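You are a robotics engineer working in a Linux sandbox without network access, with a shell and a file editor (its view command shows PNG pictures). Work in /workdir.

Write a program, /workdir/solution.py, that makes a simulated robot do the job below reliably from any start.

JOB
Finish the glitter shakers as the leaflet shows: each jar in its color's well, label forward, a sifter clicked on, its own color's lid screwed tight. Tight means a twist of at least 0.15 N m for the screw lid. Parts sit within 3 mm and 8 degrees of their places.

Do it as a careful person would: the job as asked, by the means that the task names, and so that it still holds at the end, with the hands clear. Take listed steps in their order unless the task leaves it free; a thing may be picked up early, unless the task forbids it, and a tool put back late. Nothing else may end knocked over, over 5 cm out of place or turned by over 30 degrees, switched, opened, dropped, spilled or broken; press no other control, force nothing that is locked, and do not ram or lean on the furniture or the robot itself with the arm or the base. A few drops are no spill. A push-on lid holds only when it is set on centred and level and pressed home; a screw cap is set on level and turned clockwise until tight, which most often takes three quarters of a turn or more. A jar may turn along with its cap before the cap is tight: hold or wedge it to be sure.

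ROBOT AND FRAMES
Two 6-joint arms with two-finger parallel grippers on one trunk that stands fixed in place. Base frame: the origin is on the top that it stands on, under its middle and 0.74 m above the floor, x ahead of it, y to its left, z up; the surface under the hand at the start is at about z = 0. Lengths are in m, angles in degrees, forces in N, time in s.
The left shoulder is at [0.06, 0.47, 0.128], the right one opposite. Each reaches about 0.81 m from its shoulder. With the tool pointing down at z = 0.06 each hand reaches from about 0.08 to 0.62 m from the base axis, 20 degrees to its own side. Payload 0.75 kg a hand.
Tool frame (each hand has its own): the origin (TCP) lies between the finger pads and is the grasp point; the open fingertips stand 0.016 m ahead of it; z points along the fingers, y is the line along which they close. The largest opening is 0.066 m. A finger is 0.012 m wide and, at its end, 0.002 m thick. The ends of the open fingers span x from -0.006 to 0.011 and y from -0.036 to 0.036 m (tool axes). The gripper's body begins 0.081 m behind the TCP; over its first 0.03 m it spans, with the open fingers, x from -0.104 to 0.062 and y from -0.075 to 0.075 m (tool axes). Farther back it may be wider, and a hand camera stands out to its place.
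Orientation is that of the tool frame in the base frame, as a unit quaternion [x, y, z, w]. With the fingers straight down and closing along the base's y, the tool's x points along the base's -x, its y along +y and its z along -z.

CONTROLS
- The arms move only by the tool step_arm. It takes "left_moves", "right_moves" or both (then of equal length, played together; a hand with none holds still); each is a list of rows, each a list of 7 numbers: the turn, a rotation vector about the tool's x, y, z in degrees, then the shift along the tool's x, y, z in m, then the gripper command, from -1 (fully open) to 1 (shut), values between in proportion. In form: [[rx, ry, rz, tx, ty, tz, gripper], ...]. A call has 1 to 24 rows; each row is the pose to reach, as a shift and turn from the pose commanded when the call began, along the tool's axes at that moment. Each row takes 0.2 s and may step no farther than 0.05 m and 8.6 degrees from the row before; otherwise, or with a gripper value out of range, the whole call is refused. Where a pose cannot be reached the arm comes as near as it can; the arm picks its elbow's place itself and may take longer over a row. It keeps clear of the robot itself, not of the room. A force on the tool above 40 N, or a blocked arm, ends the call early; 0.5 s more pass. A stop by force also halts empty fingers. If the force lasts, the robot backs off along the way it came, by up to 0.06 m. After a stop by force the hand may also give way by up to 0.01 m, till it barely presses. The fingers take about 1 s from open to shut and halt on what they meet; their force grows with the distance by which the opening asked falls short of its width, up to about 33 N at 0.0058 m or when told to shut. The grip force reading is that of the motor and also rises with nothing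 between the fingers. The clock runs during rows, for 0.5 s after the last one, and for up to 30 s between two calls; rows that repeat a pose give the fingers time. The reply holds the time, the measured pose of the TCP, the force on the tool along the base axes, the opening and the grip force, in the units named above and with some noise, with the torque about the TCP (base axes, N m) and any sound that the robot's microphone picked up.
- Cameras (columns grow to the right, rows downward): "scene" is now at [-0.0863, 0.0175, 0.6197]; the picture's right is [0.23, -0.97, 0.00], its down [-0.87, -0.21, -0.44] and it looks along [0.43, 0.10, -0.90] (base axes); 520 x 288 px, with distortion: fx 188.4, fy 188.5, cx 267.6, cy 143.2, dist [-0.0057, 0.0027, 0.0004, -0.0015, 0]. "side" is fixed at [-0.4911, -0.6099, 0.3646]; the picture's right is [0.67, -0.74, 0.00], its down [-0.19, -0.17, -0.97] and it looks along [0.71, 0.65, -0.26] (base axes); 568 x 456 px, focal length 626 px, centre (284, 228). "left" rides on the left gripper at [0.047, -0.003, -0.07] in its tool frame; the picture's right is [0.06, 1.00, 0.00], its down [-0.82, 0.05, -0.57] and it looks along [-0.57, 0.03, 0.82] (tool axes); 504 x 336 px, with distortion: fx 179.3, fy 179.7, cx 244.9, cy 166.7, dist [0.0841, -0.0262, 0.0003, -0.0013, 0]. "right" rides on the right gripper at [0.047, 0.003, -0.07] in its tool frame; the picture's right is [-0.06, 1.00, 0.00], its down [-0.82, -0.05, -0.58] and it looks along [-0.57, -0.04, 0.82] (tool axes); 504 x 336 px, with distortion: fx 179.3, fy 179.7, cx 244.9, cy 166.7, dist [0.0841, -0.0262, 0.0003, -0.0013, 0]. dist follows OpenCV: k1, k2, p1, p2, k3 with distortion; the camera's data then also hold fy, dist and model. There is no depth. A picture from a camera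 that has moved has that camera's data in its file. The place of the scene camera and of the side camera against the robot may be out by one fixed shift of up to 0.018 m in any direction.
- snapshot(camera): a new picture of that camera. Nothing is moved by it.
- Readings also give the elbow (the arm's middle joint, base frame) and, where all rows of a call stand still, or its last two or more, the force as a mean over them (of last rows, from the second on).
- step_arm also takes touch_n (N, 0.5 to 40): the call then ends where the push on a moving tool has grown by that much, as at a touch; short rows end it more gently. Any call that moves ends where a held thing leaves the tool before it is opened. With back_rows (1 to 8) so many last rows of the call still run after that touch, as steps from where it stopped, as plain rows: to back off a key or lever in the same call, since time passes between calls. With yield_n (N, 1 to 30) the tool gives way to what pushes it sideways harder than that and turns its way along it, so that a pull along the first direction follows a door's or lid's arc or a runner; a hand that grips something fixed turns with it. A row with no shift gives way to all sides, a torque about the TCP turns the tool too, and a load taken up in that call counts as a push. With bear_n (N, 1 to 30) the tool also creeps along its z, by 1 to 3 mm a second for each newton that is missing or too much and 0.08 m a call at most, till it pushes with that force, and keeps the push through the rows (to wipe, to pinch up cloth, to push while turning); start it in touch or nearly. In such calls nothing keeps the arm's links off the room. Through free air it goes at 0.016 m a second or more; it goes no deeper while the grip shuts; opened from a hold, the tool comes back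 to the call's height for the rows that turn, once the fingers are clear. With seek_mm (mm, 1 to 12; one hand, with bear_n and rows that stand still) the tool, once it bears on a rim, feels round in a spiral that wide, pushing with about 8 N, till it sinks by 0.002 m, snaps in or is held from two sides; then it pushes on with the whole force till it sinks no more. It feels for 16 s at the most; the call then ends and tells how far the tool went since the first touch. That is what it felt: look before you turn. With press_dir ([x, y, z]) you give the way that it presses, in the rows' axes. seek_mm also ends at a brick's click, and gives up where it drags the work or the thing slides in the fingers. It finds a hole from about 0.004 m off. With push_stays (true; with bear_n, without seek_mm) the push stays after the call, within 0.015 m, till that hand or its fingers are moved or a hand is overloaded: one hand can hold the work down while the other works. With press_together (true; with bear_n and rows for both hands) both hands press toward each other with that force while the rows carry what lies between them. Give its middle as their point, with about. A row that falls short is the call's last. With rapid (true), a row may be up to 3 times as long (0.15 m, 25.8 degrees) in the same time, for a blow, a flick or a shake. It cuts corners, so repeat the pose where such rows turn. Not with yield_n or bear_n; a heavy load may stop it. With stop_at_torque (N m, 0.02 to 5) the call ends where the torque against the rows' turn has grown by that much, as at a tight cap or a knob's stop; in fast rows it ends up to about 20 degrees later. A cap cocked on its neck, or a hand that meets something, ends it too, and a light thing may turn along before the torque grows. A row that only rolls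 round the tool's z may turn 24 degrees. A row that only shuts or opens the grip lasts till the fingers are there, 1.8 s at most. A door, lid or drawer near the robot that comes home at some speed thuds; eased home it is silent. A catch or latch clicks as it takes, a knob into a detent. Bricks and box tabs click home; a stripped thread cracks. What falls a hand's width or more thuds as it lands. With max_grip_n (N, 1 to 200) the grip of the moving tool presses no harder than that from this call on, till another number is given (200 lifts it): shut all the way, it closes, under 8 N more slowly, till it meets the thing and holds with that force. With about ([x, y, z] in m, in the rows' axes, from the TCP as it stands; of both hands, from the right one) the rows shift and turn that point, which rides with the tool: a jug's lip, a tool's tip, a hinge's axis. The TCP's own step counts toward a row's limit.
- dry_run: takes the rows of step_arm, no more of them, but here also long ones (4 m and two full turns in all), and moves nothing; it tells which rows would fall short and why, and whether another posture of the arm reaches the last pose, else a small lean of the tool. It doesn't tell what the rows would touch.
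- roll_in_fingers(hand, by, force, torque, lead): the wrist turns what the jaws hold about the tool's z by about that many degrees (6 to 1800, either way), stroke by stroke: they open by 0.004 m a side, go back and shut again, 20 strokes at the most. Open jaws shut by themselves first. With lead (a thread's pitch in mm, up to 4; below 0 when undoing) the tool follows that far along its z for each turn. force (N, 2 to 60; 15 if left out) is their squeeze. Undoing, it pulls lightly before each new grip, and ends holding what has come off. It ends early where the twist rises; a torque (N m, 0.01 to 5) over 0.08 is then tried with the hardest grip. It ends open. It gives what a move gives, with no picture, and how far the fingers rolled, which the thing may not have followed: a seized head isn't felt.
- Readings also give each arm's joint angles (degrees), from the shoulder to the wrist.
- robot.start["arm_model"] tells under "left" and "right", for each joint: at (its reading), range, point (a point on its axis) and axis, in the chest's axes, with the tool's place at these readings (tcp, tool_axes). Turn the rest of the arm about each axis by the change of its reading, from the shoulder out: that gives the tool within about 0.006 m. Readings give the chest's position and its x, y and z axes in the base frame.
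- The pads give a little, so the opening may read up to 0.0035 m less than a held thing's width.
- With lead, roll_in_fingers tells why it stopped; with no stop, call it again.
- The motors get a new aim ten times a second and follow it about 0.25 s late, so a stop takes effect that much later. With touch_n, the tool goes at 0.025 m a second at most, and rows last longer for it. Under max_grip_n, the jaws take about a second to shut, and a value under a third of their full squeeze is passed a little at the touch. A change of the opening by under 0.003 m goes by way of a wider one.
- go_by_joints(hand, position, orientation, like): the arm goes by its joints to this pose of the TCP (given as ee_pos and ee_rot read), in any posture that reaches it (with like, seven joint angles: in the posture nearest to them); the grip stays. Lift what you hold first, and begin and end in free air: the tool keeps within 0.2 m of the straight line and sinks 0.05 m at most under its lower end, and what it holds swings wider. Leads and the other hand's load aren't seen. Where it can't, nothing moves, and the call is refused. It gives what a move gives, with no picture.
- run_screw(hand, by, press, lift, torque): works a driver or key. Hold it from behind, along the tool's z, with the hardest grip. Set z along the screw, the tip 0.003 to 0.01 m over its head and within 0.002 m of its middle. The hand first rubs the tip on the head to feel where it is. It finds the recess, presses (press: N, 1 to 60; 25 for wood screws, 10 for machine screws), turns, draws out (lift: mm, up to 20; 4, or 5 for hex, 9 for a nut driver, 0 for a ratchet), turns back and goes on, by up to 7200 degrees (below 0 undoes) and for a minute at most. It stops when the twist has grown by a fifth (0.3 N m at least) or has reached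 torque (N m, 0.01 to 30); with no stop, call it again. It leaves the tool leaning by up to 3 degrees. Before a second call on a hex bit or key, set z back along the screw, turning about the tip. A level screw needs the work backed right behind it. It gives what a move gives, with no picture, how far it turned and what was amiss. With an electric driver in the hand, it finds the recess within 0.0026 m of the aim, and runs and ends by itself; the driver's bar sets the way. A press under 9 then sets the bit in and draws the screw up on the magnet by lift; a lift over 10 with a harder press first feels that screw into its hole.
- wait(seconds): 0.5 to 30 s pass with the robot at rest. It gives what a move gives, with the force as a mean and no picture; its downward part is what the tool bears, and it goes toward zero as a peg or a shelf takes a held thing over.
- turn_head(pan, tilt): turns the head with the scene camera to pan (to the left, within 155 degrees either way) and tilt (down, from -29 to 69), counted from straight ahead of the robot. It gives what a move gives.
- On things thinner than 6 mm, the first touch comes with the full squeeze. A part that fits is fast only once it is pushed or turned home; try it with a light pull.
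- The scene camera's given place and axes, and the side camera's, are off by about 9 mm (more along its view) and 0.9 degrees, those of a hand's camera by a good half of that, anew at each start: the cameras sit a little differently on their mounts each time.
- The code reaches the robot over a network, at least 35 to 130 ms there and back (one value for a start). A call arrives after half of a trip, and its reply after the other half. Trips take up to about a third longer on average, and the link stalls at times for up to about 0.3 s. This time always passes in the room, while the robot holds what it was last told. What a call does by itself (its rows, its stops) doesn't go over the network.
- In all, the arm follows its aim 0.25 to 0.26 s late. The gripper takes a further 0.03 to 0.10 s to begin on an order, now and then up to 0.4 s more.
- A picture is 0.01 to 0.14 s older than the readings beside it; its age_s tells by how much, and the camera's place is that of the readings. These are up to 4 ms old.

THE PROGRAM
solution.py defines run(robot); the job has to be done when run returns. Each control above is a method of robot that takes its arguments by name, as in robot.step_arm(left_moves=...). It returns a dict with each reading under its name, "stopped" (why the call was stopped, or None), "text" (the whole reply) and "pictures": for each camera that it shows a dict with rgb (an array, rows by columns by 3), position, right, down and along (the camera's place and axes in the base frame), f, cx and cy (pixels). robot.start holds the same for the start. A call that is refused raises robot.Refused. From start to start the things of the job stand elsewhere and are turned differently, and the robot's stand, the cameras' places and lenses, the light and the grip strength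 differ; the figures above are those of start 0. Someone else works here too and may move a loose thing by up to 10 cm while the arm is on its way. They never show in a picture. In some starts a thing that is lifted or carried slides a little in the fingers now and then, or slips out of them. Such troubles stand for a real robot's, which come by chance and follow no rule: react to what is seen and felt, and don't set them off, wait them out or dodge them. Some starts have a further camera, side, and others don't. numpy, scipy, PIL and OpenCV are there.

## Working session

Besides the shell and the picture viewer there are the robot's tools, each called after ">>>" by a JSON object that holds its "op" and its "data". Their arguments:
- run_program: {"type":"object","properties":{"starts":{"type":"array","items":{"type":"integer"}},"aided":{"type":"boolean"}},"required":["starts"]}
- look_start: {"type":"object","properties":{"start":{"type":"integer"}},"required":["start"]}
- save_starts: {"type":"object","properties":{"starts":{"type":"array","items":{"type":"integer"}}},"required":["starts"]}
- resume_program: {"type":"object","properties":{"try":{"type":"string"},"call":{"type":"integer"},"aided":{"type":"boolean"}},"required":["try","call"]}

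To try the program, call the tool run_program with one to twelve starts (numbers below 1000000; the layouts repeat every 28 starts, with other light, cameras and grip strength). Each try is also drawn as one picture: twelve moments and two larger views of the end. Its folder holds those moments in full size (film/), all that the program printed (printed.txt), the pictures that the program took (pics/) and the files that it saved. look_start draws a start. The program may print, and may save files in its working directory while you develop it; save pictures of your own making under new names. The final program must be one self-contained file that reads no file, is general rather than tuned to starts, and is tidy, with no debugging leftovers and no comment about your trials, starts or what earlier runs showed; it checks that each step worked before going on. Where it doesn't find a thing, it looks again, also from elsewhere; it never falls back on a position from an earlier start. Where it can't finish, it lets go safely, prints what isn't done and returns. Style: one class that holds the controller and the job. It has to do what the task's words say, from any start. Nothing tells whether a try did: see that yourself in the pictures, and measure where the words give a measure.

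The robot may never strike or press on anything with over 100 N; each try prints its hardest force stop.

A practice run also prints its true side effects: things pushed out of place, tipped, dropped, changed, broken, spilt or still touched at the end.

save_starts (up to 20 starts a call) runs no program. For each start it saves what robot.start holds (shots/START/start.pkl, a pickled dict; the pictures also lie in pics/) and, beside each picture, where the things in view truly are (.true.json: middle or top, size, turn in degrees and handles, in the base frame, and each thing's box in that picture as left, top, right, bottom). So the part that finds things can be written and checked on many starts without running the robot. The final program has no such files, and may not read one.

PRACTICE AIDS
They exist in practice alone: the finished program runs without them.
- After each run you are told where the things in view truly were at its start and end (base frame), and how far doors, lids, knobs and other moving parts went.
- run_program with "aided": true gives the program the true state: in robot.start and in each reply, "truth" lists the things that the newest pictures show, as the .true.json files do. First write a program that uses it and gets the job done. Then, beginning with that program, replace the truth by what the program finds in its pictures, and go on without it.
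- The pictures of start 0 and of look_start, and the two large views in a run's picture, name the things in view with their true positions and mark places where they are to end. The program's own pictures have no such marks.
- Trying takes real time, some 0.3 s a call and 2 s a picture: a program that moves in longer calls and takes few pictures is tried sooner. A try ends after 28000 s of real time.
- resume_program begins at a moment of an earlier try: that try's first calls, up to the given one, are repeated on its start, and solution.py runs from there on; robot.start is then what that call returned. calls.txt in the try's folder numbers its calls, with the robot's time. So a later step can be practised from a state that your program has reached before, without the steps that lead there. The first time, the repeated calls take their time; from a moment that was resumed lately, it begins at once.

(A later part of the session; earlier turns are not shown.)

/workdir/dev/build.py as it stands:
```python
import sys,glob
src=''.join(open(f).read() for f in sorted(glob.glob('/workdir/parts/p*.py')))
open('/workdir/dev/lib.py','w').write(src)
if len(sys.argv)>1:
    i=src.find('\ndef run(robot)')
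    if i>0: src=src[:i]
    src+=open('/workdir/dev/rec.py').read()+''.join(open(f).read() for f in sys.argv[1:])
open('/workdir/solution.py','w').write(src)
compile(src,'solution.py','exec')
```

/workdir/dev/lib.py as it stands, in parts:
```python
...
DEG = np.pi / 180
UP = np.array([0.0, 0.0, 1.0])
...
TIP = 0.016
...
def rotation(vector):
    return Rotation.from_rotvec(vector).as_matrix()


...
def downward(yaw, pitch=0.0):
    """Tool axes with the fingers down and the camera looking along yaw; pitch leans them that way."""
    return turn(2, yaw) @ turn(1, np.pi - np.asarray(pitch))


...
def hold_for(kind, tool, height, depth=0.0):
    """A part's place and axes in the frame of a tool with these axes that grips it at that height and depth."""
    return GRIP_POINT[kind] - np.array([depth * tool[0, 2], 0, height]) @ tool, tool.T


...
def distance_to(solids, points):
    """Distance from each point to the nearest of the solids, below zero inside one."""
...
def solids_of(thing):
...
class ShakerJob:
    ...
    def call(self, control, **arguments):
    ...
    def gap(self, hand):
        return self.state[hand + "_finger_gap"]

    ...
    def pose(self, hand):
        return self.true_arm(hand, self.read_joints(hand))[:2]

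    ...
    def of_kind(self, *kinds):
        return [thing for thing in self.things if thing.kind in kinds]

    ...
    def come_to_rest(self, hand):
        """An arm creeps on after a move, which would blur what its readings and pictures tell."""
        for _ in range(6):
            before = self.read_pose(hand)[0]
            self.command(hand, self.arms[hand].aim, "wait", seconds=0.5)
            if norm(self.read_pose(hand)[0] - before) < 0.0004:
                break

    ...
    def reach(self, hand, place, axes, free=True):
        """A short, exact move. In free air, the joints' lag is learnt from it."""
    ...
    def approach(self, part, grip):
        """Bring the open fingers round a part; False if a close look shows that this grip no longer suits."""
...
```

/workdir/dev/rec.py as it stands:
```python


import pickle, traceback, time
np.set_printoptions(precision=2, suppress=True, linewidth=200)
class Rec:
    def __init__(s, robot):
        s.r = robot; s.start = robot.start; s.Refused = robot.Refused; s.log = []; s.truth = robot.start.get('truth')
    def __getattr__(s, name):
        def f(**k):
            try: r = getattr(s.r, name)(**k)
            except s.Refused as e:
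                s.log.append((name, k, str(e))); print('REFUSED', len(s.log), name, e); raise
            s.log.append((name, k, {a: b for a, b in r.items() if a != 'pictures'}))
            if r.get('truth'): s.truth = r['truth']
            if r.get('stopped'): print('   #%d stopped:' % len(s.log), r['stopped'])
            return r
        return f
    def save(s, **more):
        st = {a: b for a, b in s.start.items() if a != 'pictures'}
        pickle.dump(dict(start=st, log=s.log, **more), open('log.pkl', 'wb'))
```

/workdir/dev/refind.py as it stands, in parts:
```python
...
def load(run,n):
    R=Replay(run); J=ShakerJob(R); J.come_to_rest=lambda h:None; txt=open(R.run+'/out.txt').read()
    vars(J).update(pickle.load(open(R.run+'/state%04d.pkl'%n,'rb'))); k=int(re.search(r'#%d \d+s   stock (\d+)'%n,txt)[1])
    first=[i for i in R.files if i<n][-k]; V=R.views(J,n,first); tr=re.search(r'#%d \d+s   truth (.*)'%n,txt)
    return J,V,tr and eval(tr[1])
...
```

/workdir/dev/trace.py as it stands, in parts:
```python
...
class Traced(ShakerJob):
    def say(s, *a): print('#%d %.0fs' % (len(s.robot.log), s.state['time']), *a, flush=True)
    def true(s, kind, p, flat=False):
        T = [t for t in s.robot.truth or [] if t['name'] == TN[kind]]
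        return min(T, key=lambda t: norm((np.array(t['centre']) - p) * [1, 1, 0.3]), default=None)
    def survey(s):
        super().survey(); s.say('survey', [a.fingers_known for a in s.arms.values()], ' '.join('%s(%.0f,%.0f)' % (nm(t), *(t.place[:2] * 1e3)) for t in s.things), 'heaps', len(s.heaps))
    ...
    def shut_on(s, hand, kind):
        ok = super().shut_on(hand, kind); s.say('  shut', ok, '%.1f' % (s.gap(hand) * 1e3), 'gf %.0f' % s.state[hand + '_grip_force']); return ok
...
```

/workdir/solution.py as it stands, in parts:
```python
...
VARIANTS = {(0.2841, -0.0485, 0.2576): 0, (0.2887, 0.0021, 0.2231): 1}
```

```bash
cd /workdir && python3 - <<'E'
import pickle
for s in (20,48): print(s,pickle.load(open(f'/workdir/runs/019_start{s}/log.pkl','rb'))['start']['right_ee_pos'])
E
cat > dev/hang.py <<'E'

def main(J):
    z = tuple(J.robot.start['right_ee_pos']); variant = VARIANTS.get(z, 2)
    J.survey()
    tray, part = min(product(J.of_kind('tray'), J.of_kind('sifter')), key=lambda p: distance_to(solids_of(p[0]), p[1].place))
    hand = 'right'
    def tell(tag):
        a = J.true('sifter', part.place); T = [t for t in J.robot.truth if t['name'] == 'lid tray']
        J.say(tag, 'sif', a and (a['centre'], a['tilt'], a['yaw'], a['foot_top_z']), 'tray', T and (T[0]['centre'], T[0]['tilt'], T[0]['yaw'], T[0]['foot_top_z']), 'F', np.array(J.state[hand + '_wrist_force']), 'T', np.array(J.state[hand + '_torque']),
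              'lean %.1f z %.1f' % (np.arcsin(J.pose(hand)[1][2, 1]) / DEG, J.pose(hand)[0][2] * 1e3), 'gap %.1f' % (J.gap(hand) * 1e3))
    J.grip_room = lambda *a: 1
    yaw = (60 if variant < 2 else 38) * DEG
    grip = Record(hand=hand, hold=hold_for('sifter', downward(0), 0.002, 0.005), height=0.002, turn=yaw - part.yaw, gap=0.05)
    J.approach(part, grip); J.shut_on(hand, 'sifter'); tell('shut %d' % variant)
    place, axes = J.pose(hand)
    if variant < 2:
        for h in ((0.004, 0.007) if variant == 0 else (0.005, 0.01, 0.015)):
            J.reach(hand, place + UP * h, axes, free=False); J.come_to_rest(hand); tell('lift %.0f' % (h * 1e3))
        J.call('snapshot', camera='scene')
        for k in range(12):
            J.call('wait', seconds=30); tell('hang')
    else:
        inner = 1 if (tray.place - part.place) @ axes[:, 1] > 0 else -1
        pivot = place + axes @ [0.004, inner * 0.019, TIP]
        for angle in (0, 2, 3, 4, 5, 6, 7, 8, 9, 10, 11, 12, 13, 14):
            R = rotation(axes[:, 0] * angle * DEG * inner)
            try: J.reach(hand, pivot + R @ (place - pivot) - UP * 0.005, R @ axes, free=False); J.come_to_rest(hand); tell('angle %d' % angle); J.call('wait', seconds=10)
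            except Trouble as t: J.say('T', t)
            tell('   held')
            if J.gap(hand) < 0.02: break
        for angle in (7, 0):
            R = rotation(axes[:, 0] * angle * DEG * inner)
            J.reach(hand, pivot + R @ (place - pivot) + UP * (0.001 if angle else 0.008), R @ axes, free=False); J.come_to_rest(hand); tell('back')
    J.call('snapshot', camera='right'); tell('end')
E
python3 - <<'E'
import pickle
V={tuple(pickle.load(open(f'/workdir/runs/019_start{s}/log.pkl','rb'))['start']['right_ee_pos']):k for k,s in enumerate((20,48))}
open('/workdir/dev/hang.py','a').write('VARIANTS = %r\n'%V)
E
python3 dev/build.py dev/trace.py dev/hang.py
```

```text
20 [0.2841, -0.0485, 0.2576]
48 [0.2887, 0.0021, 0.2231]
```

>>> {"op": "run_program", "data": {"starts": [20,48,76], "aided": true}}

```text
start 20: the program ran to its end; ended at 593 s after 176 calls; force stops 0; side effects: glitter sifter is still touched; picture: runs/020_start20/film.png
truly, at the start (base frame, m): shaker caddy middle [0.191, 0.147, 0.019], turned -178.0 degrees; glitter jar middle [0.308, 0.395, 0.048], turned 162.0 degrees; glitter jar middle [0.413, 0.171, 0.044], turned 70.0 degrees; glitter jar middle [0.42, 0.299, 0.048], turned 88.0 degrees; glitter jar middle [0.406, 0.016, 0.044], turned 83.0 degrees; sifter middle [0.468, 0.026, 0.005], turned -72.0 degrees; screw lid middle [0.222, -0.106, 0.011], turned -145.0 degrees; sifter middle [0.465, -0.076, 0.005], turned 18.0 degrees; screw lid middle [0.557, -0.237, 0.011], turned 111.0 degrees; sifter middle [0.163, 0.049, 0.005], turned -68.0 degrees; screw lid middle [0.276, -0.211, 0.015], turned 5.0 degrees; sifter middle [0.222, -0.192, 0.01], turned 0.0 degrees; screw lid middle [0.292, -0.048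, 0.011], turned 95.0 degrees; jar tray middle [0.36, 0.36, 0.005], turned -97.0 degrees; lid tray middle [0.365, -0.235, 0.005], turned -90.0 degrees; shaker leaflet middle [0.627, 0.055, 0.133], turned -90.0 degrees
truly, at the end (base frame, m): shaker caddy middle [0.191, 0.147, 0.019], turned -178.0 degrees; glitter jar middle [0.308, 0.395, 0.048], turned 162.0 degrees; glitter jar middle [0.413, 0.171, 0.044], turned 70.0 degrees; glitter jar middle [0.42, 0.299, 0.048], turned 88.0 degrees; glitter jar middle [0.406, 0.016, 0.044], turned 83.0 degrees; sifter middle [0.468, 0.026, 0.005], turned -72.0 degrees; screw lid middle [0.222, -0.106, 0.011], turned -145.0 degrees; sifter middle [0.465, -0.076, 0.005], turned 18.0 degrees; screw lid middle [0.557, -0.237, 0.011], turned 111.0 degrees; sifter middle [0.163, 0.049, 0.005], turned -68.0 degrees; screw lid middle [0.278, -0.209, 0.023], turned 5.0 degrees; sifter middle [0.223, -0.19, 0.022], turned 0.0 degrees; screw lid middle [0.292, -0.048, 0.011], turned 95.0 degrees; lid tray middle [0.366, -0.233, 0.01], turned -90.0 degrees; teal t-shirt middle [0.443, -0.47, 0.032], its own corners (two of the hem, then the upper outer ends) [[0.364, -0.475, 0.001], [0.436, -0.466, 0.001], [0.493, -0.569, 0.001], [0.388, -0.394, 0.001]], the middle of its top edge [0.527, -0.493, 0.005], 20% lying open
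0 home;

start 48: the program ran to its end; ended at 585 s after 178 calls; force stops 0; side effects: glitter sifter is still touched; picture: runs/020_start48/film.png
truly, at the start (base frame, m): shaker caddy middle [0.191, 0.147, 0.019], turned -178.0 degrees; glitter jar middle [0.308, 0.394, 0.048], turned 162.0 degrees; glitter jar middle [0.413, 0.171, 0.044], turned 70.0 degrees; glitter jar middle [0.42, 0.299, 0.048], turned 88.0 degrees; glitter jar middle [0.406, 0.016, 0.044], turned 83.0 degrees; screw lid middle [0.222, -0.107, 0.011], turned -145.0 degrees; sifter middle [0.465, -0.076, 0.005], turned 18.0 degrees; screw lid middle [0.557, -0.237, 0.011], turned 110.0 degrees; sifter middle [0.163, 0.049, 0.005], turned -68.0 degrees; screw lid middle [0.276, -0.211, 0.015], turned 5.0 degrees; sifter middle [0.222, -0.192, 0.01], turned 0.0 degrees; screw lid middle [0.292, -0.049, 0.011], turned 95.0 degrees; jar tray middle [0.36, 0.36, 0.005], turned -97.0 degrees; lid tray middle [0.365, -0.235, 0.005], turned -90.0 degrees; shaker leaflet middle [0.627, 0.055, 0.133], turned -90.0 degrees
truly, at the end (base frame, m): shaker caddy middle [0.191, 0.147, 0.019], turned -178.0 degrees; glitter jar middle [0.308, 0.394, 0.048], turned 162.0 degrees; glitter jar middle [0.413, 0.171, 0.044], turned 70.0 degrees; glitter jar middle [0.42, 0.299, 0.048], turned 88.0 degrees; glitter jar middle [0.406, 0.016, 0.044], turned 83.0 degrees; sifter middle [0.468, 0.026, 0.005], turned -72.0 degrees; screw lid middle [0.222, -0.107, 0.011], turned -145.0 degrees; sifter middle [0.465, -0.076, 0.005], turned 18.0 degrees; screw lid middle [0.557, -0.237, 0.011], turned 110.0 degrees; sifter middle [0.163, 0.049, 0.005], turned -68.0 degrees; screw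 lid middle [0.278, -0.21, 0.03], turned 4.0 degrees; sifter middle [0.223, -0.19, 0.03], turned 1.0 degrees; screw lid middle [0.292, -0.049, 0.011], turned 95.0 degrees; lid tray middle [0.366, -0.233, 0.016], turned -90.0 degrees; teal t-shirt middle [0.443, -0.471, 0.032], its own corners (two of the hem, then the upper outer ends) [[0.364, -0.475, 0.001], [0.436, -0.467, 0.001], [0.492, -0.569, 0.001], [0.388, -0.394, 0.001]], the middle of its top edge [0.527, -0.493, 0.005], 20% lying open
0 home;

start 76: the program ran to its end; ended at 368 s after 197 calls; force stops 1, the hardest at 40 N; side effects: none; picture: runs/020_start76/film.png
truly, at the start (base frame, m): shaker caddy middle [0.191, 0.147, 0.019], turned -178.0 degrees; glitter jar middle [0.308, 0.394, 0.048], turned 162.0 degrees; glitter jar middle [0.413, 0.171, 0.044], turned 70.0 degrees; glitter jar middle [0.42, 0.299, 0.048], turned 88.0 degrees; glitter jar middle [0.406, 0.016, 0.044], turned 83.0 degrees; sifter middle [0.468, 0.026, 0.005], turned -72.0 degrees; screw lid middle [0.222, -0.107, 0.011], turned -145.0 degrees; sifter middle [0.465, -0.076, 0.005], turned 18.0 degrees; screw lid middle [0.557, -0.237, 0.011], turned 110.0 degrees; sifter middle [0.163, 0.049, 0.005], turned -68.0 degrees; screw lid middle [0.276, -0.211, 0.015], turned 5.0 degrees; sifter middle [0.222, -0.192, 0.01], turned 0.0 degrees; screw lid middle [0.292, -0.049, 0.011], turned 95.0 degrees; lid tray middle [0.365, -0.235, 0.005], turned -90.0 degrees; jar tray middle [0.36, 0.36, 0.005], turned -97.0 degrees; shaker leaflet middle [0.627, 0.055, 0.133], turned -90.0 degrees
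truly, at the end (base frame, m): shaker caddy middle [0.191, 0.147, 0.019], turned -178.0 degrees; glitter jar middle [0.308, 0.394, 0.048], turned 162.0 degrees; glitter jar middle [0.413, 0.171, 0.044], turned 70.0 degrees; glitter jar middle [0.42, 0.299, 0.048], turned 88.0 degrees; glitter jar middle [0.406, 0.016, 0.044], turned 83.0 degrees; sifter middle [0.468, 0.026, 0.005], turned -72.0 degrees; screw lid middle [0.219, -0.095, 0.011], turned -147.0 degrees; sifter middle [0.465, -0.076, 0.005], turned 18.0 degrees; screw lid middle [0.557, -0.237, 0.011], turned 110.0 degrees; sifter middle [0.163, 0.049, 0.005], turned -68.0 degrees; screw lid middle [0.288, -0.198, 0.015], turned 6.0 degrees; sifter middle [0.224, -0.175, 0.012], turned -7.0 degrees; screw lid middle [0.292, -0.049, 0.011], turned 95.0 degrees; lid tray middle [0.363, -0.231, 0.005], turned -95.0 degrees; teal t-shirt middle [0.443, -0.471, 0.032], its own corners (two of the hem, then the upper outer ends) [[0.364, -0.475, 0.001], [0.436, -0.467, 0.001], [0.492, -0.569, 0.001], [0.388, -0.394, 0.001]], the middle of its top edge [0.527, -0.493, 0.005], 20% lying open
Traceback (most recent call last):
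  File "solution.py", line 1050, in send
    self.command(hand, aim, "go_by_joints", hand=hand, position=(place + SHOULDER[hand]).tolist(),
    ~~~~~~~~~~~~^^^^^^^^^^^^^^^^^^^^^^^^^^^^^^^^^^^^^^^^^^^^^^^^^^^^^^^^^^^^^^^^^^^^^^^^^^^^^^^^^^
  File "solution.py", line 1035, in command
    raise Trouble(f"the {hand} arm was stopped: {reply['stopped']}")
<run_path>.Trouble: the right arm was stopped: stopped (right hand): the held thing left the tool; the commanded pose is now the measured one
0 home;
```

```bash
cd /workdir; for s in 20 48 76; do cut -c1-260 runs/020_start$s/out.txt | grep -v "lower\|survey\|locate"; done
```

```text
#155 218s   shut True 34.7 gf 33
#155 218s shut 0 sif ([0.222, -0.192, 0.01], 1, 0.0, [0.005, 0.015]) tray ([0.365, -0.235, 0.005], 0, -90.0, [0.0, 0.01]) F [0.  0.2 0.3] T [ 0.02 -0.04 -0.03] lean -0.1 z 22.9 gap 34.7
#159 222s lift 4 sif ([0.222, -0.192, 0.014], 1, 0.0, [0.009, 0.019]) tray ([0.365, -0.235, 0.007], 1, -90.0, [0.0, 0.014]) F [ 0.3  0.7 -3.2] T [ 0.1   0.09 -0.01] lean -0.1 z 26.7 gap 34.7
#162 225s lift 7 sif ([0.221, -0.192, 0.016], 1, 0.0, [0.011, 0.021]) tray ([0.365, -0.235, 0.008], 1, -90.0, [0.0, 0.016]) F [-0.2  0.2 -1.8] T [0.18 0.12 0.  ] lean -0.1 z 29.3 gap 34.7
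#164 256s hang sif ([0.222, -0.19, 0.02], 1, 0.0, [0.015, 0.026]) tray ([0.366, -0.233, 0.011], 2, -90.0, [0.0, 0.022]) F [-0.2 -0.2 -1.7] T [0.04 0.13 0.  ] lean 0.3 z 33.3 gap 34.7
#165 287s hang sif ([0.223, -0.189, 0.021], 1, 0.0, [0.016, 0.027]) tray ([0.366, -0.233, 0.012], 2, -90.0, [0.0, 0.023]) F [ 0.  -0.4 -0.4] T [ 0.04  0.14 -0.04] lean 0.3 z 34.5 gap 34.7
#166 318s hang sif ([0.223, -0.189, 0.022], 2, 0.0, [0.016, 0.027]) tray ([0.366, -0.233, 0.012], 2, -90.0, [0.0, 0.024]) F [-0.4  0.3 -1.5] T [0.02 0.11 0.01] lean 0.3 z 34.9 gap 34.7
#167 348s hang sif ([0.223, -0.189, 0.022], 2, 0.0, [0.016, 0.028]) tray ([0.366, -0.233, 0.012], 2, -90.0, [0.0, 0.023]) F [-0.1 -0.6 -1.8] T [ 0.02  0.09 -0.01] lean 0.3 z 35.0 gap 34.7
#168 379s hang sif ([0.223, -0.189, 0.022], 2, 0.0, [0.016, 0.028]) tray ([0.366, -0.233, 0.012], 2, -90.0, [0.0, 0.023]) F [-0.3  0.5 -1.4] T [0.02 0.12 0.  ] lean 0.3 z 35.0 gap 34.7
#169 409s hang sif ([0.223, -0.189, 0.022], 3, 0.0, [0.016, 0.028]) tray ([0.366, -0.233, 0.011], 2, -90.0, [0.0, 0.023]) F [ 0.4  0.5 -0.4] T [0.   0.04 0.  ] lean 0.3 z 35.1 gap 34.7
#170 440s hang sif ([0.223, -0.19, 0.022], 3, 0.0, [0.016, 0.028]) tray ([0.366, -0.233, 0.011], 2, -90.0, [0.0, 0.022]) F [ 0.2  0.3 -0.9] T [-0.03  0.07  0.03] lean 0.3 z 35.0 gap 34.7
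#171 471s hang sif ([0.223, -0.19, 0.022], 4, 0.0, [0.016, 0.028]) tray ([0.366, -0.233, 0.011], 2, -90.0, [0.0, 0.022]) F [ 0.3 -0.1 -1.8] T [-0.01  0.1  -0.01] lean 0.2 z 35.0 gap 34.7
#172 501s hang sif ([0.223, -0.19, 0.022], 4, 0.0, [0.015, 0.029]) tray ([0.366, -0.233, 0.011], 2, -90.0, [0.0, 0.022]) F [-0.6 -0.5 -0.1] T [0.02 0.08 0.  ] lean 0.2 z 35.0 gap 34.7
#173 532s hang sif ([0.223, -0.19, 0.022], 4, 0.0, [0.015, 0.029]) tray ([0.366, -0.233, 0.011], 2, -90.0, [0.0, 0.021]) F [ 0.2 -0.5 -1.3] T [0.01 0.09 0.03] lean 0.2 z 35.0 gap 34.7
#174 563s hang sif ([0.223, -0.19, 0.022], 5, 0.0, [0.015, 0.029]) tray ([0.366, -0.233, 0.01], 2, -90.0, [0.0, 0.021]) F [ 0.8 -0.6 -1. ] T [0.02 0.07 0.02] lean 0.3 z 35.0 gap 34.7
#175 593s hang sif ([0.223, -0.19, 0.022], 5, 0.0, [0.015, 0.029]) tray ([0.366, -0.233, 0.01], 2, -90.0, [0.0, 0.021]) F [ 0.6 -0.4 -1.3] T [0.   0.05 0.03] lean 0.3 z 35.0 gap 34.7
#176 593s end sif ([0.223, -0.19, 0.022], 5, 0.0, [0.015, 0.029]) tray ([0.366, -0.233, 0.01], 2, -90.0, [0.0, 0.021]) F [ 0.6 -0.4 -1.3] T [0.   0.05 0.03] lean 0.3 z 35.0 gap 34.7
#154 208s   shut True 34.7 gf 33
#154 208s shut 1 sif ([0.221, -0.192, 0.01], 1, 0.0, [0.005, 0.015]) tray ([0.365, -0.235, 0.005], 0, -90.0, [0.0, 0.01]) F [-0.3  0.2 -0.1] T [ 0.02  0.01 -0.02] lean -0.1 z 21.5 gap 34.7
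#158 212s lift 5 sif ([0.221, -0.192, 0.015], 1, 0.0, [0.01, 0.02]) tray ([0.365, -0.235, 0.007], 1, -90.0, [0.0, 0.015]) F [-0.4  0.  -3.1] T [ 0.1   0.11 -0.03] lean -0.0 z 26.3 gap 34.7
#160 214s lift 10 sif ([0.221, -0.193, 0.019], 1, 0.0, [0.014, 0.025]) tray ([0.364, -0.236, 0.011], 1, -90.0, [0.003, 0.02]) F [ 0.1  0.6 -3.7] T [ 0.13  0.15 -0.01] lean -0.0 z 31.1 gap 34.7
#164 218s lift 15 sif ([0.221, -0.193, 0.025], 1, 0.0, [0.02, 0.03]) tray ([0.364, -0.236, 0.016], 1, -90.0, [0.008, 0.025]) F [-0.3  0.7 -2.9] T [0.14 0.13 0.02] lean 0.0 z 36.5 gap 34.7
#166 249s hang sif ([0.223, -0.19, 0.029], 1, 0.0, [0.023, 0.034]) tray ([0.366, -0.233, 0.019], 2, -90.0, [0.008, 0.03]) F [ 0.3 -0.1 -1.7] T [ 0.05  0.18 -0.02] lean -0.1 z 40.1 gap 34.7
#167 279s hang sif ([0.223, -0.19, 0.029], 1, 0.0, [0.024, 0.035]) tray ([0.366, -0.233, 0.018], 3, -90.0, [0.004, 0.032]) F [-0.4  0.3 -0.6] T [0.04 0.19 0.06] lean -0.2 z 41.0 gap 34.7
#168 310s hang sif ([0.223, -0.19, 0.03], 2, 0.0, [0.024, 0.035]) tray ([0.366, -0.233, 0.017], 4, -90.0, [0.0, 0.033]) F [ 0.9 -0.6 -1.6] T [0.06 0.2  0.01] lean -0.2 z 41.1 gap 34.7
#169 340s hang sif ([0.223, -0.19, 0.03], 2, 0.0, [0.024, 0.036]) tray ([0.366, -0.233, 0.017], 5, -90.0, [0.0, 0.033]) F [ 0.3  0.2 -0.5] T [0.04 0.15 0.  ] lean -0.2 z 41.4 gap 34.7
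#170 371s hang sif ([0.223, -0.19, 0.03], 2, 0.0, [0.024, 0.036]) tray ([0.366, -0.233, 0.017], 5, -90.0, [0.0, 0.034]) F [ 0.9  1.  -1. ] T [0.01 0.09 0.01] lean -0.1 z 41.6 gap 34.7
#171 402s hang sif ([0.223, -0.19, 0.03], 3, 0.0, [0.024, 0.036]) tray ([0.366, -0.233, 0.017], 5, -90.0, [0.0, 0.033]) F [ 0.9  0.1 -0.9] T [-0.01  0.08  0.  ] lean -0.1 z 41.7 gap 34.7
#172 432s hang sif ([0.223, -0.19, 0.03], 3, 0.0, [0.024, 0.036]) tray ([0.366, -0.233, 0.017], 4, -90.0, [0.0, 0.033]) F [-0.8  0.2 -0.3] T [0.02 0.1  0.01] lean -0.1 z 41.7 gap 34.7
#173 463s hang sif ([0.223, -0.19, 0.03], 3, 0.0, [0.024, 0.037]) tray ([0.366, -0.233, 0.016], 4, -90.0, [0.0, 0.033]) F [-0.5 -0.4 -1.3] T [-0.03  0.1  -0.01] lean -0.1 z 41.7 gap 34.7
#174 493s hang sif ([0.223, -0.19, 0.03], 4, 0.0, [0.024, 0.037]) tray ([0.366, -0.233, 0.016], 4, -90.0, [0.0, 0.033]) F [-0.1 -0.1 -1.7] T [0.03 0.1  0.  ] lean -0.1 z 41.7 gap 34.7
#175 524s hang sif ([0.223, -0.19, 0.03], 4, 0.0, [0.023, 0.037]) tray ([0.366, -0.233, 0.016], 4, -90.0, [0.0, 0.032]) F [-0.5  0.4 -1. ] T [ 0.    0.09 -0.04] lean -0.1 z 41.7 gap 34.7
#176 554s hang sif ([0.223, -0.19, 0.03], 5, 0.0, [0.023, 0.037]) tray ([0.366, -0.233, 0.016], 4, -90.0, [0.0, 0.032]) F [-0.2  0.5 -0.3] T [0.01 0.08 0.04] lean -0.1 z 41.8 gap 34.7
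#177 585s hang sif ([0.223, -0.19, 0.03], 6, 1.0, [0.023, 0.038]) tray ([0.366, -0.233, 0.016], 4, -90.0, [0.0, 0.032]) F [ 0.8  0.3 -0.6] T [-0.09 -0.12  0.03] lean -0.3 z 41.8 gap 34.7
#178 585s end sif ([0.223, -0.19, 0.03], 6, 1.0, [0.023, 0.038]) tray ([0.366, -0.233, 0.016], 4, -90.0, [0.0, 0.032]) F [ 0.8  0.3 -0.6] T [-0.09 -0.12  0.03] lean -0.3 z 41.8 gap 34.7
#154 203s   shut True 34.5 gf 33
#154 203s shut 2 sif ([0.222, -0.192, 0.01], 1, 0.0, [0.005, 0.015]) tray ([0.365, -0.235, 0.005], 0, -90.0, [0.0, 0.01]) F [-0.7 -1.1  0.5] T [ 0.   -0.04 -0.06] lean 0.0 z 23.1 gap 34.5
#156 204s angle 0 sif ([0.223, -0.19, 0.01], 1, 0.0, [0.005, 0.015]) tray ([0.366, -0.234, 0.005], 0, -90.0, [0.0, 0.01]) F [-2.7 -2.4 16.1] T [-0.19  0.13  0.  ] lean 0.3 z 22.7 gap 34.5
#157 215s    held sif ([0.223, -0.19, 0.009], 1, 0.0, [0.004, 0.014]) tray ([0.366, -0.233, 0.005], 0, -90.0, [0.0, 0.01]) F [ 0.  -0.9 12.2] T [-0.09  0.07  0.03] lean 0.5 z 22.3 gap 34.5
#159 217s angle 2 sif ([0.223, -0.189, 0.009], 1, 0.0, [0.004, 0.015]) tray ([0.366, -0.233, 0.005], 0, -90.0, [0.0, 0.01]) F [ 0.   0.8 13.2] T [-0.54 -0.18  0.08] lean 1.8 z 22.2 gap 34.5
#160 227s    held sif ([0.223, -0.189, 0.009], 1, 0.0, [0.004, 0.015]) tray ([0.366, -0.233, 0.005], 0, -90.0, [0.0, 0.01]) F [-0.5  1.2 12.5] T [-0.29 -0.11  0.15] lean 2.1 z 22.3 gap 34.5
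#162 229s angle 3 sif ([0.223, -0.189, 0.009], 1, 0.0, [0.004, 0.015]) tray ([0.366, -0.233, 0.005], 0, -90.0, [0.0, 0.01]) F [-0.6  0.2 16.6] T [-0.62 -0.29  0.1 ] lean 2.9 z 22.5 gap 34.5
#163 240s    held sif ([0.223, -0.189, 0.009], 2, 0.0, [0.004, 0.015]) tray ([0.367, -0.233, 0.005], 0, -90.0, [0.0, 0.01]) F [-0.3  0.7 15.2] T [-0.41 -0.15  0.14] lean 3.0 z 22.5 gap 34.5
#165 242s angle 4 sif ([0.224, -0.189, 0.009], 2, -1.0, [0.004, 0.015]) tray ([0.367, -0.233, 0.005], 0, -91.0, [0.0, 0.01]) F [-0.7  0.4 19.1] T [-0.69 -0.19  0.01] lean 4.0 z 22.7 gap 34.5
#166 252s    held sif ([0.224, -0.189, 0.01], 2, -1.0, [0.004, 0.015]) tray ([0.367, -0.233, 0.005], 0, -91.0, [0.0, 0.01]) F [-0.5  1.2 17. ] T [-0.41 -0.13  0.06] lean 4.0 z 22.8 gap 34.5
#168 254s angle 5 sif ([0.224, -0.189, 0.01], 2, -1.0, [0.004, 0.016]) tray ([0.367, -0.233, 0.005], 0, -91.0, [0.0, 0.01]) F [ 0.2 -0.2 18.5] T [-0.5  -0.26  0.11] lean 5.2 z 22.9 gap 34.5
#169 264s    held sif ([0.224, -0.189, 0.01], 2, -1.0, [0.004, 0.016]) tray ([0.367, -0.233, 0.005], 0, -91.0, [0.0, 0.01]) F [ 0.2  0.8 18.4] T [-0.4  -0.2   0.14] lean 5.2 z 22.9 gap 34.5
#171 266s angle 6 sif ([0.224, -0.19, 0.01], 3, 0.0, [0.004, 0.016]) tray ([0.367, -0.234, 0.005], 0, -90.0, [0.0, 0.01]) F [1.3 3.1 2.4] T [-0.37 -0.22  0.14] lean 6.0 z 23.3 gap 34.5
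#172 277s    held sif ([0.223, -0.19, 0.01], 3, -1.0, [0.004, 0.016]) tray ([0.366, -0.235, 0.005], 0, -91.0, [0.0, 0.01]) F [1.6 2.5 1. ] T [-0.09 -0.12  0.13] lean 6.1 z 23.8 gap 34.5
#174 279s angle 7 sif ([0.223, -0.19, 0.01], 3, -1.0, [0.004, 0.016]) tray ([0.366, -0.235, 0.005], 0, -91.0, [0.0, 0.01]) F [-0.2  0.3 12.7] T [-0.51 -0.25  0.14] lean 6.9 z 23.8 gap 34.5
#175 289s    held sif ([0.224, -0.19, 0.01], 3, -1.0, [0.004, 0.016]) tray ([0.366, -0.235, 0.005], 0, -91.0, [0.0, 0.01]) F [-0.4  0.2 11.5] T [-0.29 -0.12  0.17] lean 7.0 z 23.8 gap 34.5
#177 291s angle 8 sif ([0.224, -0.19, 0.01], 4, -1.0, [0.004, 0.017]) tray ([0.366, -0.235, 0.005], 0, -91.0, [0.0, 0.01]) F [ 1.   0.6 13.3] T [-0.58 -0.26  0.14] lean 7.9 z 23.8 gap 34.5
#178 302s    held sif ([0.224, -0.19, 0.01], 4, -1.0, [0.004, 0.017]) tray ([0.366, -0.235, 0.005], 0, -91.0, [0.0, 0.01]) F [ 0.6  1.6 12.5] T [-0.3  -0.12  0.15] lean 8.0 z 24.0 gap 34.5
#180 303s angle 9 sif ([0.224, -0.19, 0.01], 5, -1.0, [0.003, 0.017]) tray ([0.366, -0.235, 0.005], 0, -91.0, [0.0, 0.01]) F [ 1.   0.9 13.2] T [-0.64 -0.3   0.15] lean 9.0 z 24.1 gap 34.5
#181 314s    held sif ([0.224, -0.19, 0.01], 5, -1.0, [0.004, 0.017]) tray ([0.366, -0.235, 0.005], 0, -91.0, [0.0, 0.01]) F [ 1.   0.5 12.2] T [-0.32 -0.1   0.18] lean 9.1 z 24.3 gap 34.5
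#183 316s angle 10 sif ([0.224, -0.19, 0.01], 5, -1.0, [0.003, 0.018]) tray ([0.366, -0.235, 0.005], 0, -91.0, [0.0, 0.01]) F [ 0.2  0.5 14.4] T [-0.61 -0.29  0.17] lean 9.9 z 24.4 gap 34.5
#184 326s    held sif ([0.224, -0.189, 0.011], 5, -1.0, [0.004, 0.018]) tray ([0.366, -0.235, 0.005], 0, -91.0, [0.0, 0.01]) F [-0.4  0.5 11.3] T [-0.3  -0.14  0.18] lean 10.1 z 24.5 gap 34.5
#186 328s angle 11 sif ([0.224, -0.189, 0.011], 6, -1.0, [0.003, 0.018]) tray ([0.366, -0.235, 0.005], 0, -91.0, [0.0, 0.01]) F [-0.4  1.9 14.1] T [-0.56 -0.26  0.17] lean 11.0 z 24.6 gap 34.5
#187 339s    held sif ([0.224, -0.19, 0.011], 6, -1.0, [0.003, 0.018]) tray ([0.366, -0.235, 0.005], 0, -91.0, [0.0, 0.01]) F [ 1.3  0.9 12.3] T [-0.28 -0.09  0.19] lean 11.2 z 24.7 gap 34.5
#189 340s angle 12 sif ([0.224, -0.19, 0.011], 7, -1.0, [0.003, 0.019]) tray ([0.366, -0.235, 0.005], 0, -91.0, [0.0, 0.01]) F [ 0.9  1.7 12.9] T [-0.53 -0.31  0.16] lean 12.2 z 25.1 gap 34.5
#190 351s    held sif ([0.224, -0.19, 0.011], 7, -1.0, [0.003, 0.019]) tray ([0.366, -0.235, 0.005], 0, -91.0, [0.0, 0.01]) F [ 0.5  0.9 12.3] T [-0.28 -0.15  0.19] lean 12.4 z 25.2 gap 34.5
#192 353s angle 13 sif ([0.224, -0.19, 0.011], 7, -1.0, [0.003, 0.019]) tray ([0.366, -0.235, 0.005], 0, -91.0, [0.0, 0.01]) F [ 0.9  1.7 12.9] T [-0.56 -0.27  0.14] lean 13.0 z 25.2 gap 34.5
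#193 363s    held sif ([0.224, -0.19, 0.011], 7, -1.0, [0.003, 0.019]) tray ([0.366, -0.236, 0.005], 0, -92.0, [0.0, 0.01]) F [ 1.2  1.8 11.9] T [-0.26 -0.13  0.18] lean 13.2 z 25.4 gap 34.5
   #196 stopped: stopped (right hand): the force on the tool passed its limit at 40 N (the readings are from after the stop); the commanded pose is now the measured one
#196 367s T the right arm was stopped: stopped (right hand): the force on the tool passed its limit at 40 N (the readings are from after the stop); the commanded pose is now the measured one
#196 367s    held sif ([0.226, -0.189, 0.012], 11, -6.0, [0.003, 0.02]) tray ([0.367, -0.235, 0.005], 0, -91.0, [0.0, 0.01]) F [0.3 0.  4.9] T [-0.03  0.05 -0.15] lean 14.6 z 29.4 gap 34.2
   #197 stopped: stopped (right hand): the held thing left the tool; the commanded pose is now the measured one
Traceback (most recent call last):
  File "solution.py", line 2100, in run
    try: main(J)
         ~~~~^^^
  File "solution.py", line 2137, in main
    J.reach(hand, pivot + R @ (place - pivot) + UP * (0.001 if angle else 0.008), R @ axes, free=False); J.come_to_rest(hand); tell('back')
    ~~~~~~~^^^^^^^^^^^^^^^^^^^^^^^^^^^^^^^^^^^^^^^^^^^^^^^^^^^^^^^^^^^^^^^^^^^^^^^^^^^^^^^^^^^^^^^^^^^^
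  File "solution.py", line 1081, in reach
    self.relax(hand)
    ~~~~~~~~~~^^^^^^
  File "solution.py", line 1075, in relax
    self.send(hand, joints + self.lag(hand, joints, 0))
    ~~~~~~~~~^^^^^^^^^^^^^^^^^^^^^^^^^^^^^^^^^^^^^^^^^^
  File "solution.py", line 1050, in send
    self.command(hand, aim, "go_by_joints", hand=hand, position=(place + SHOULDER[hand]).tolist(),
    ~~~~~~~~~~~~^^^^^^^^^^^^^^^^^^^^^^^^^^^^^^^^^^^^^^^^^^^^^^^^^^^^^^^^^^^^^^^^^^^^^^^^^^^^^^^^^^
  File "solution.py", line 1035, in command
    raise Trouble(f"the {hand} arm was stopped: {reply['stopped']}")
<run_path>.Trouble: the right arm was stopped: stopped (right hand): the held thing left the tool; the commanded pose is now the measured one
```

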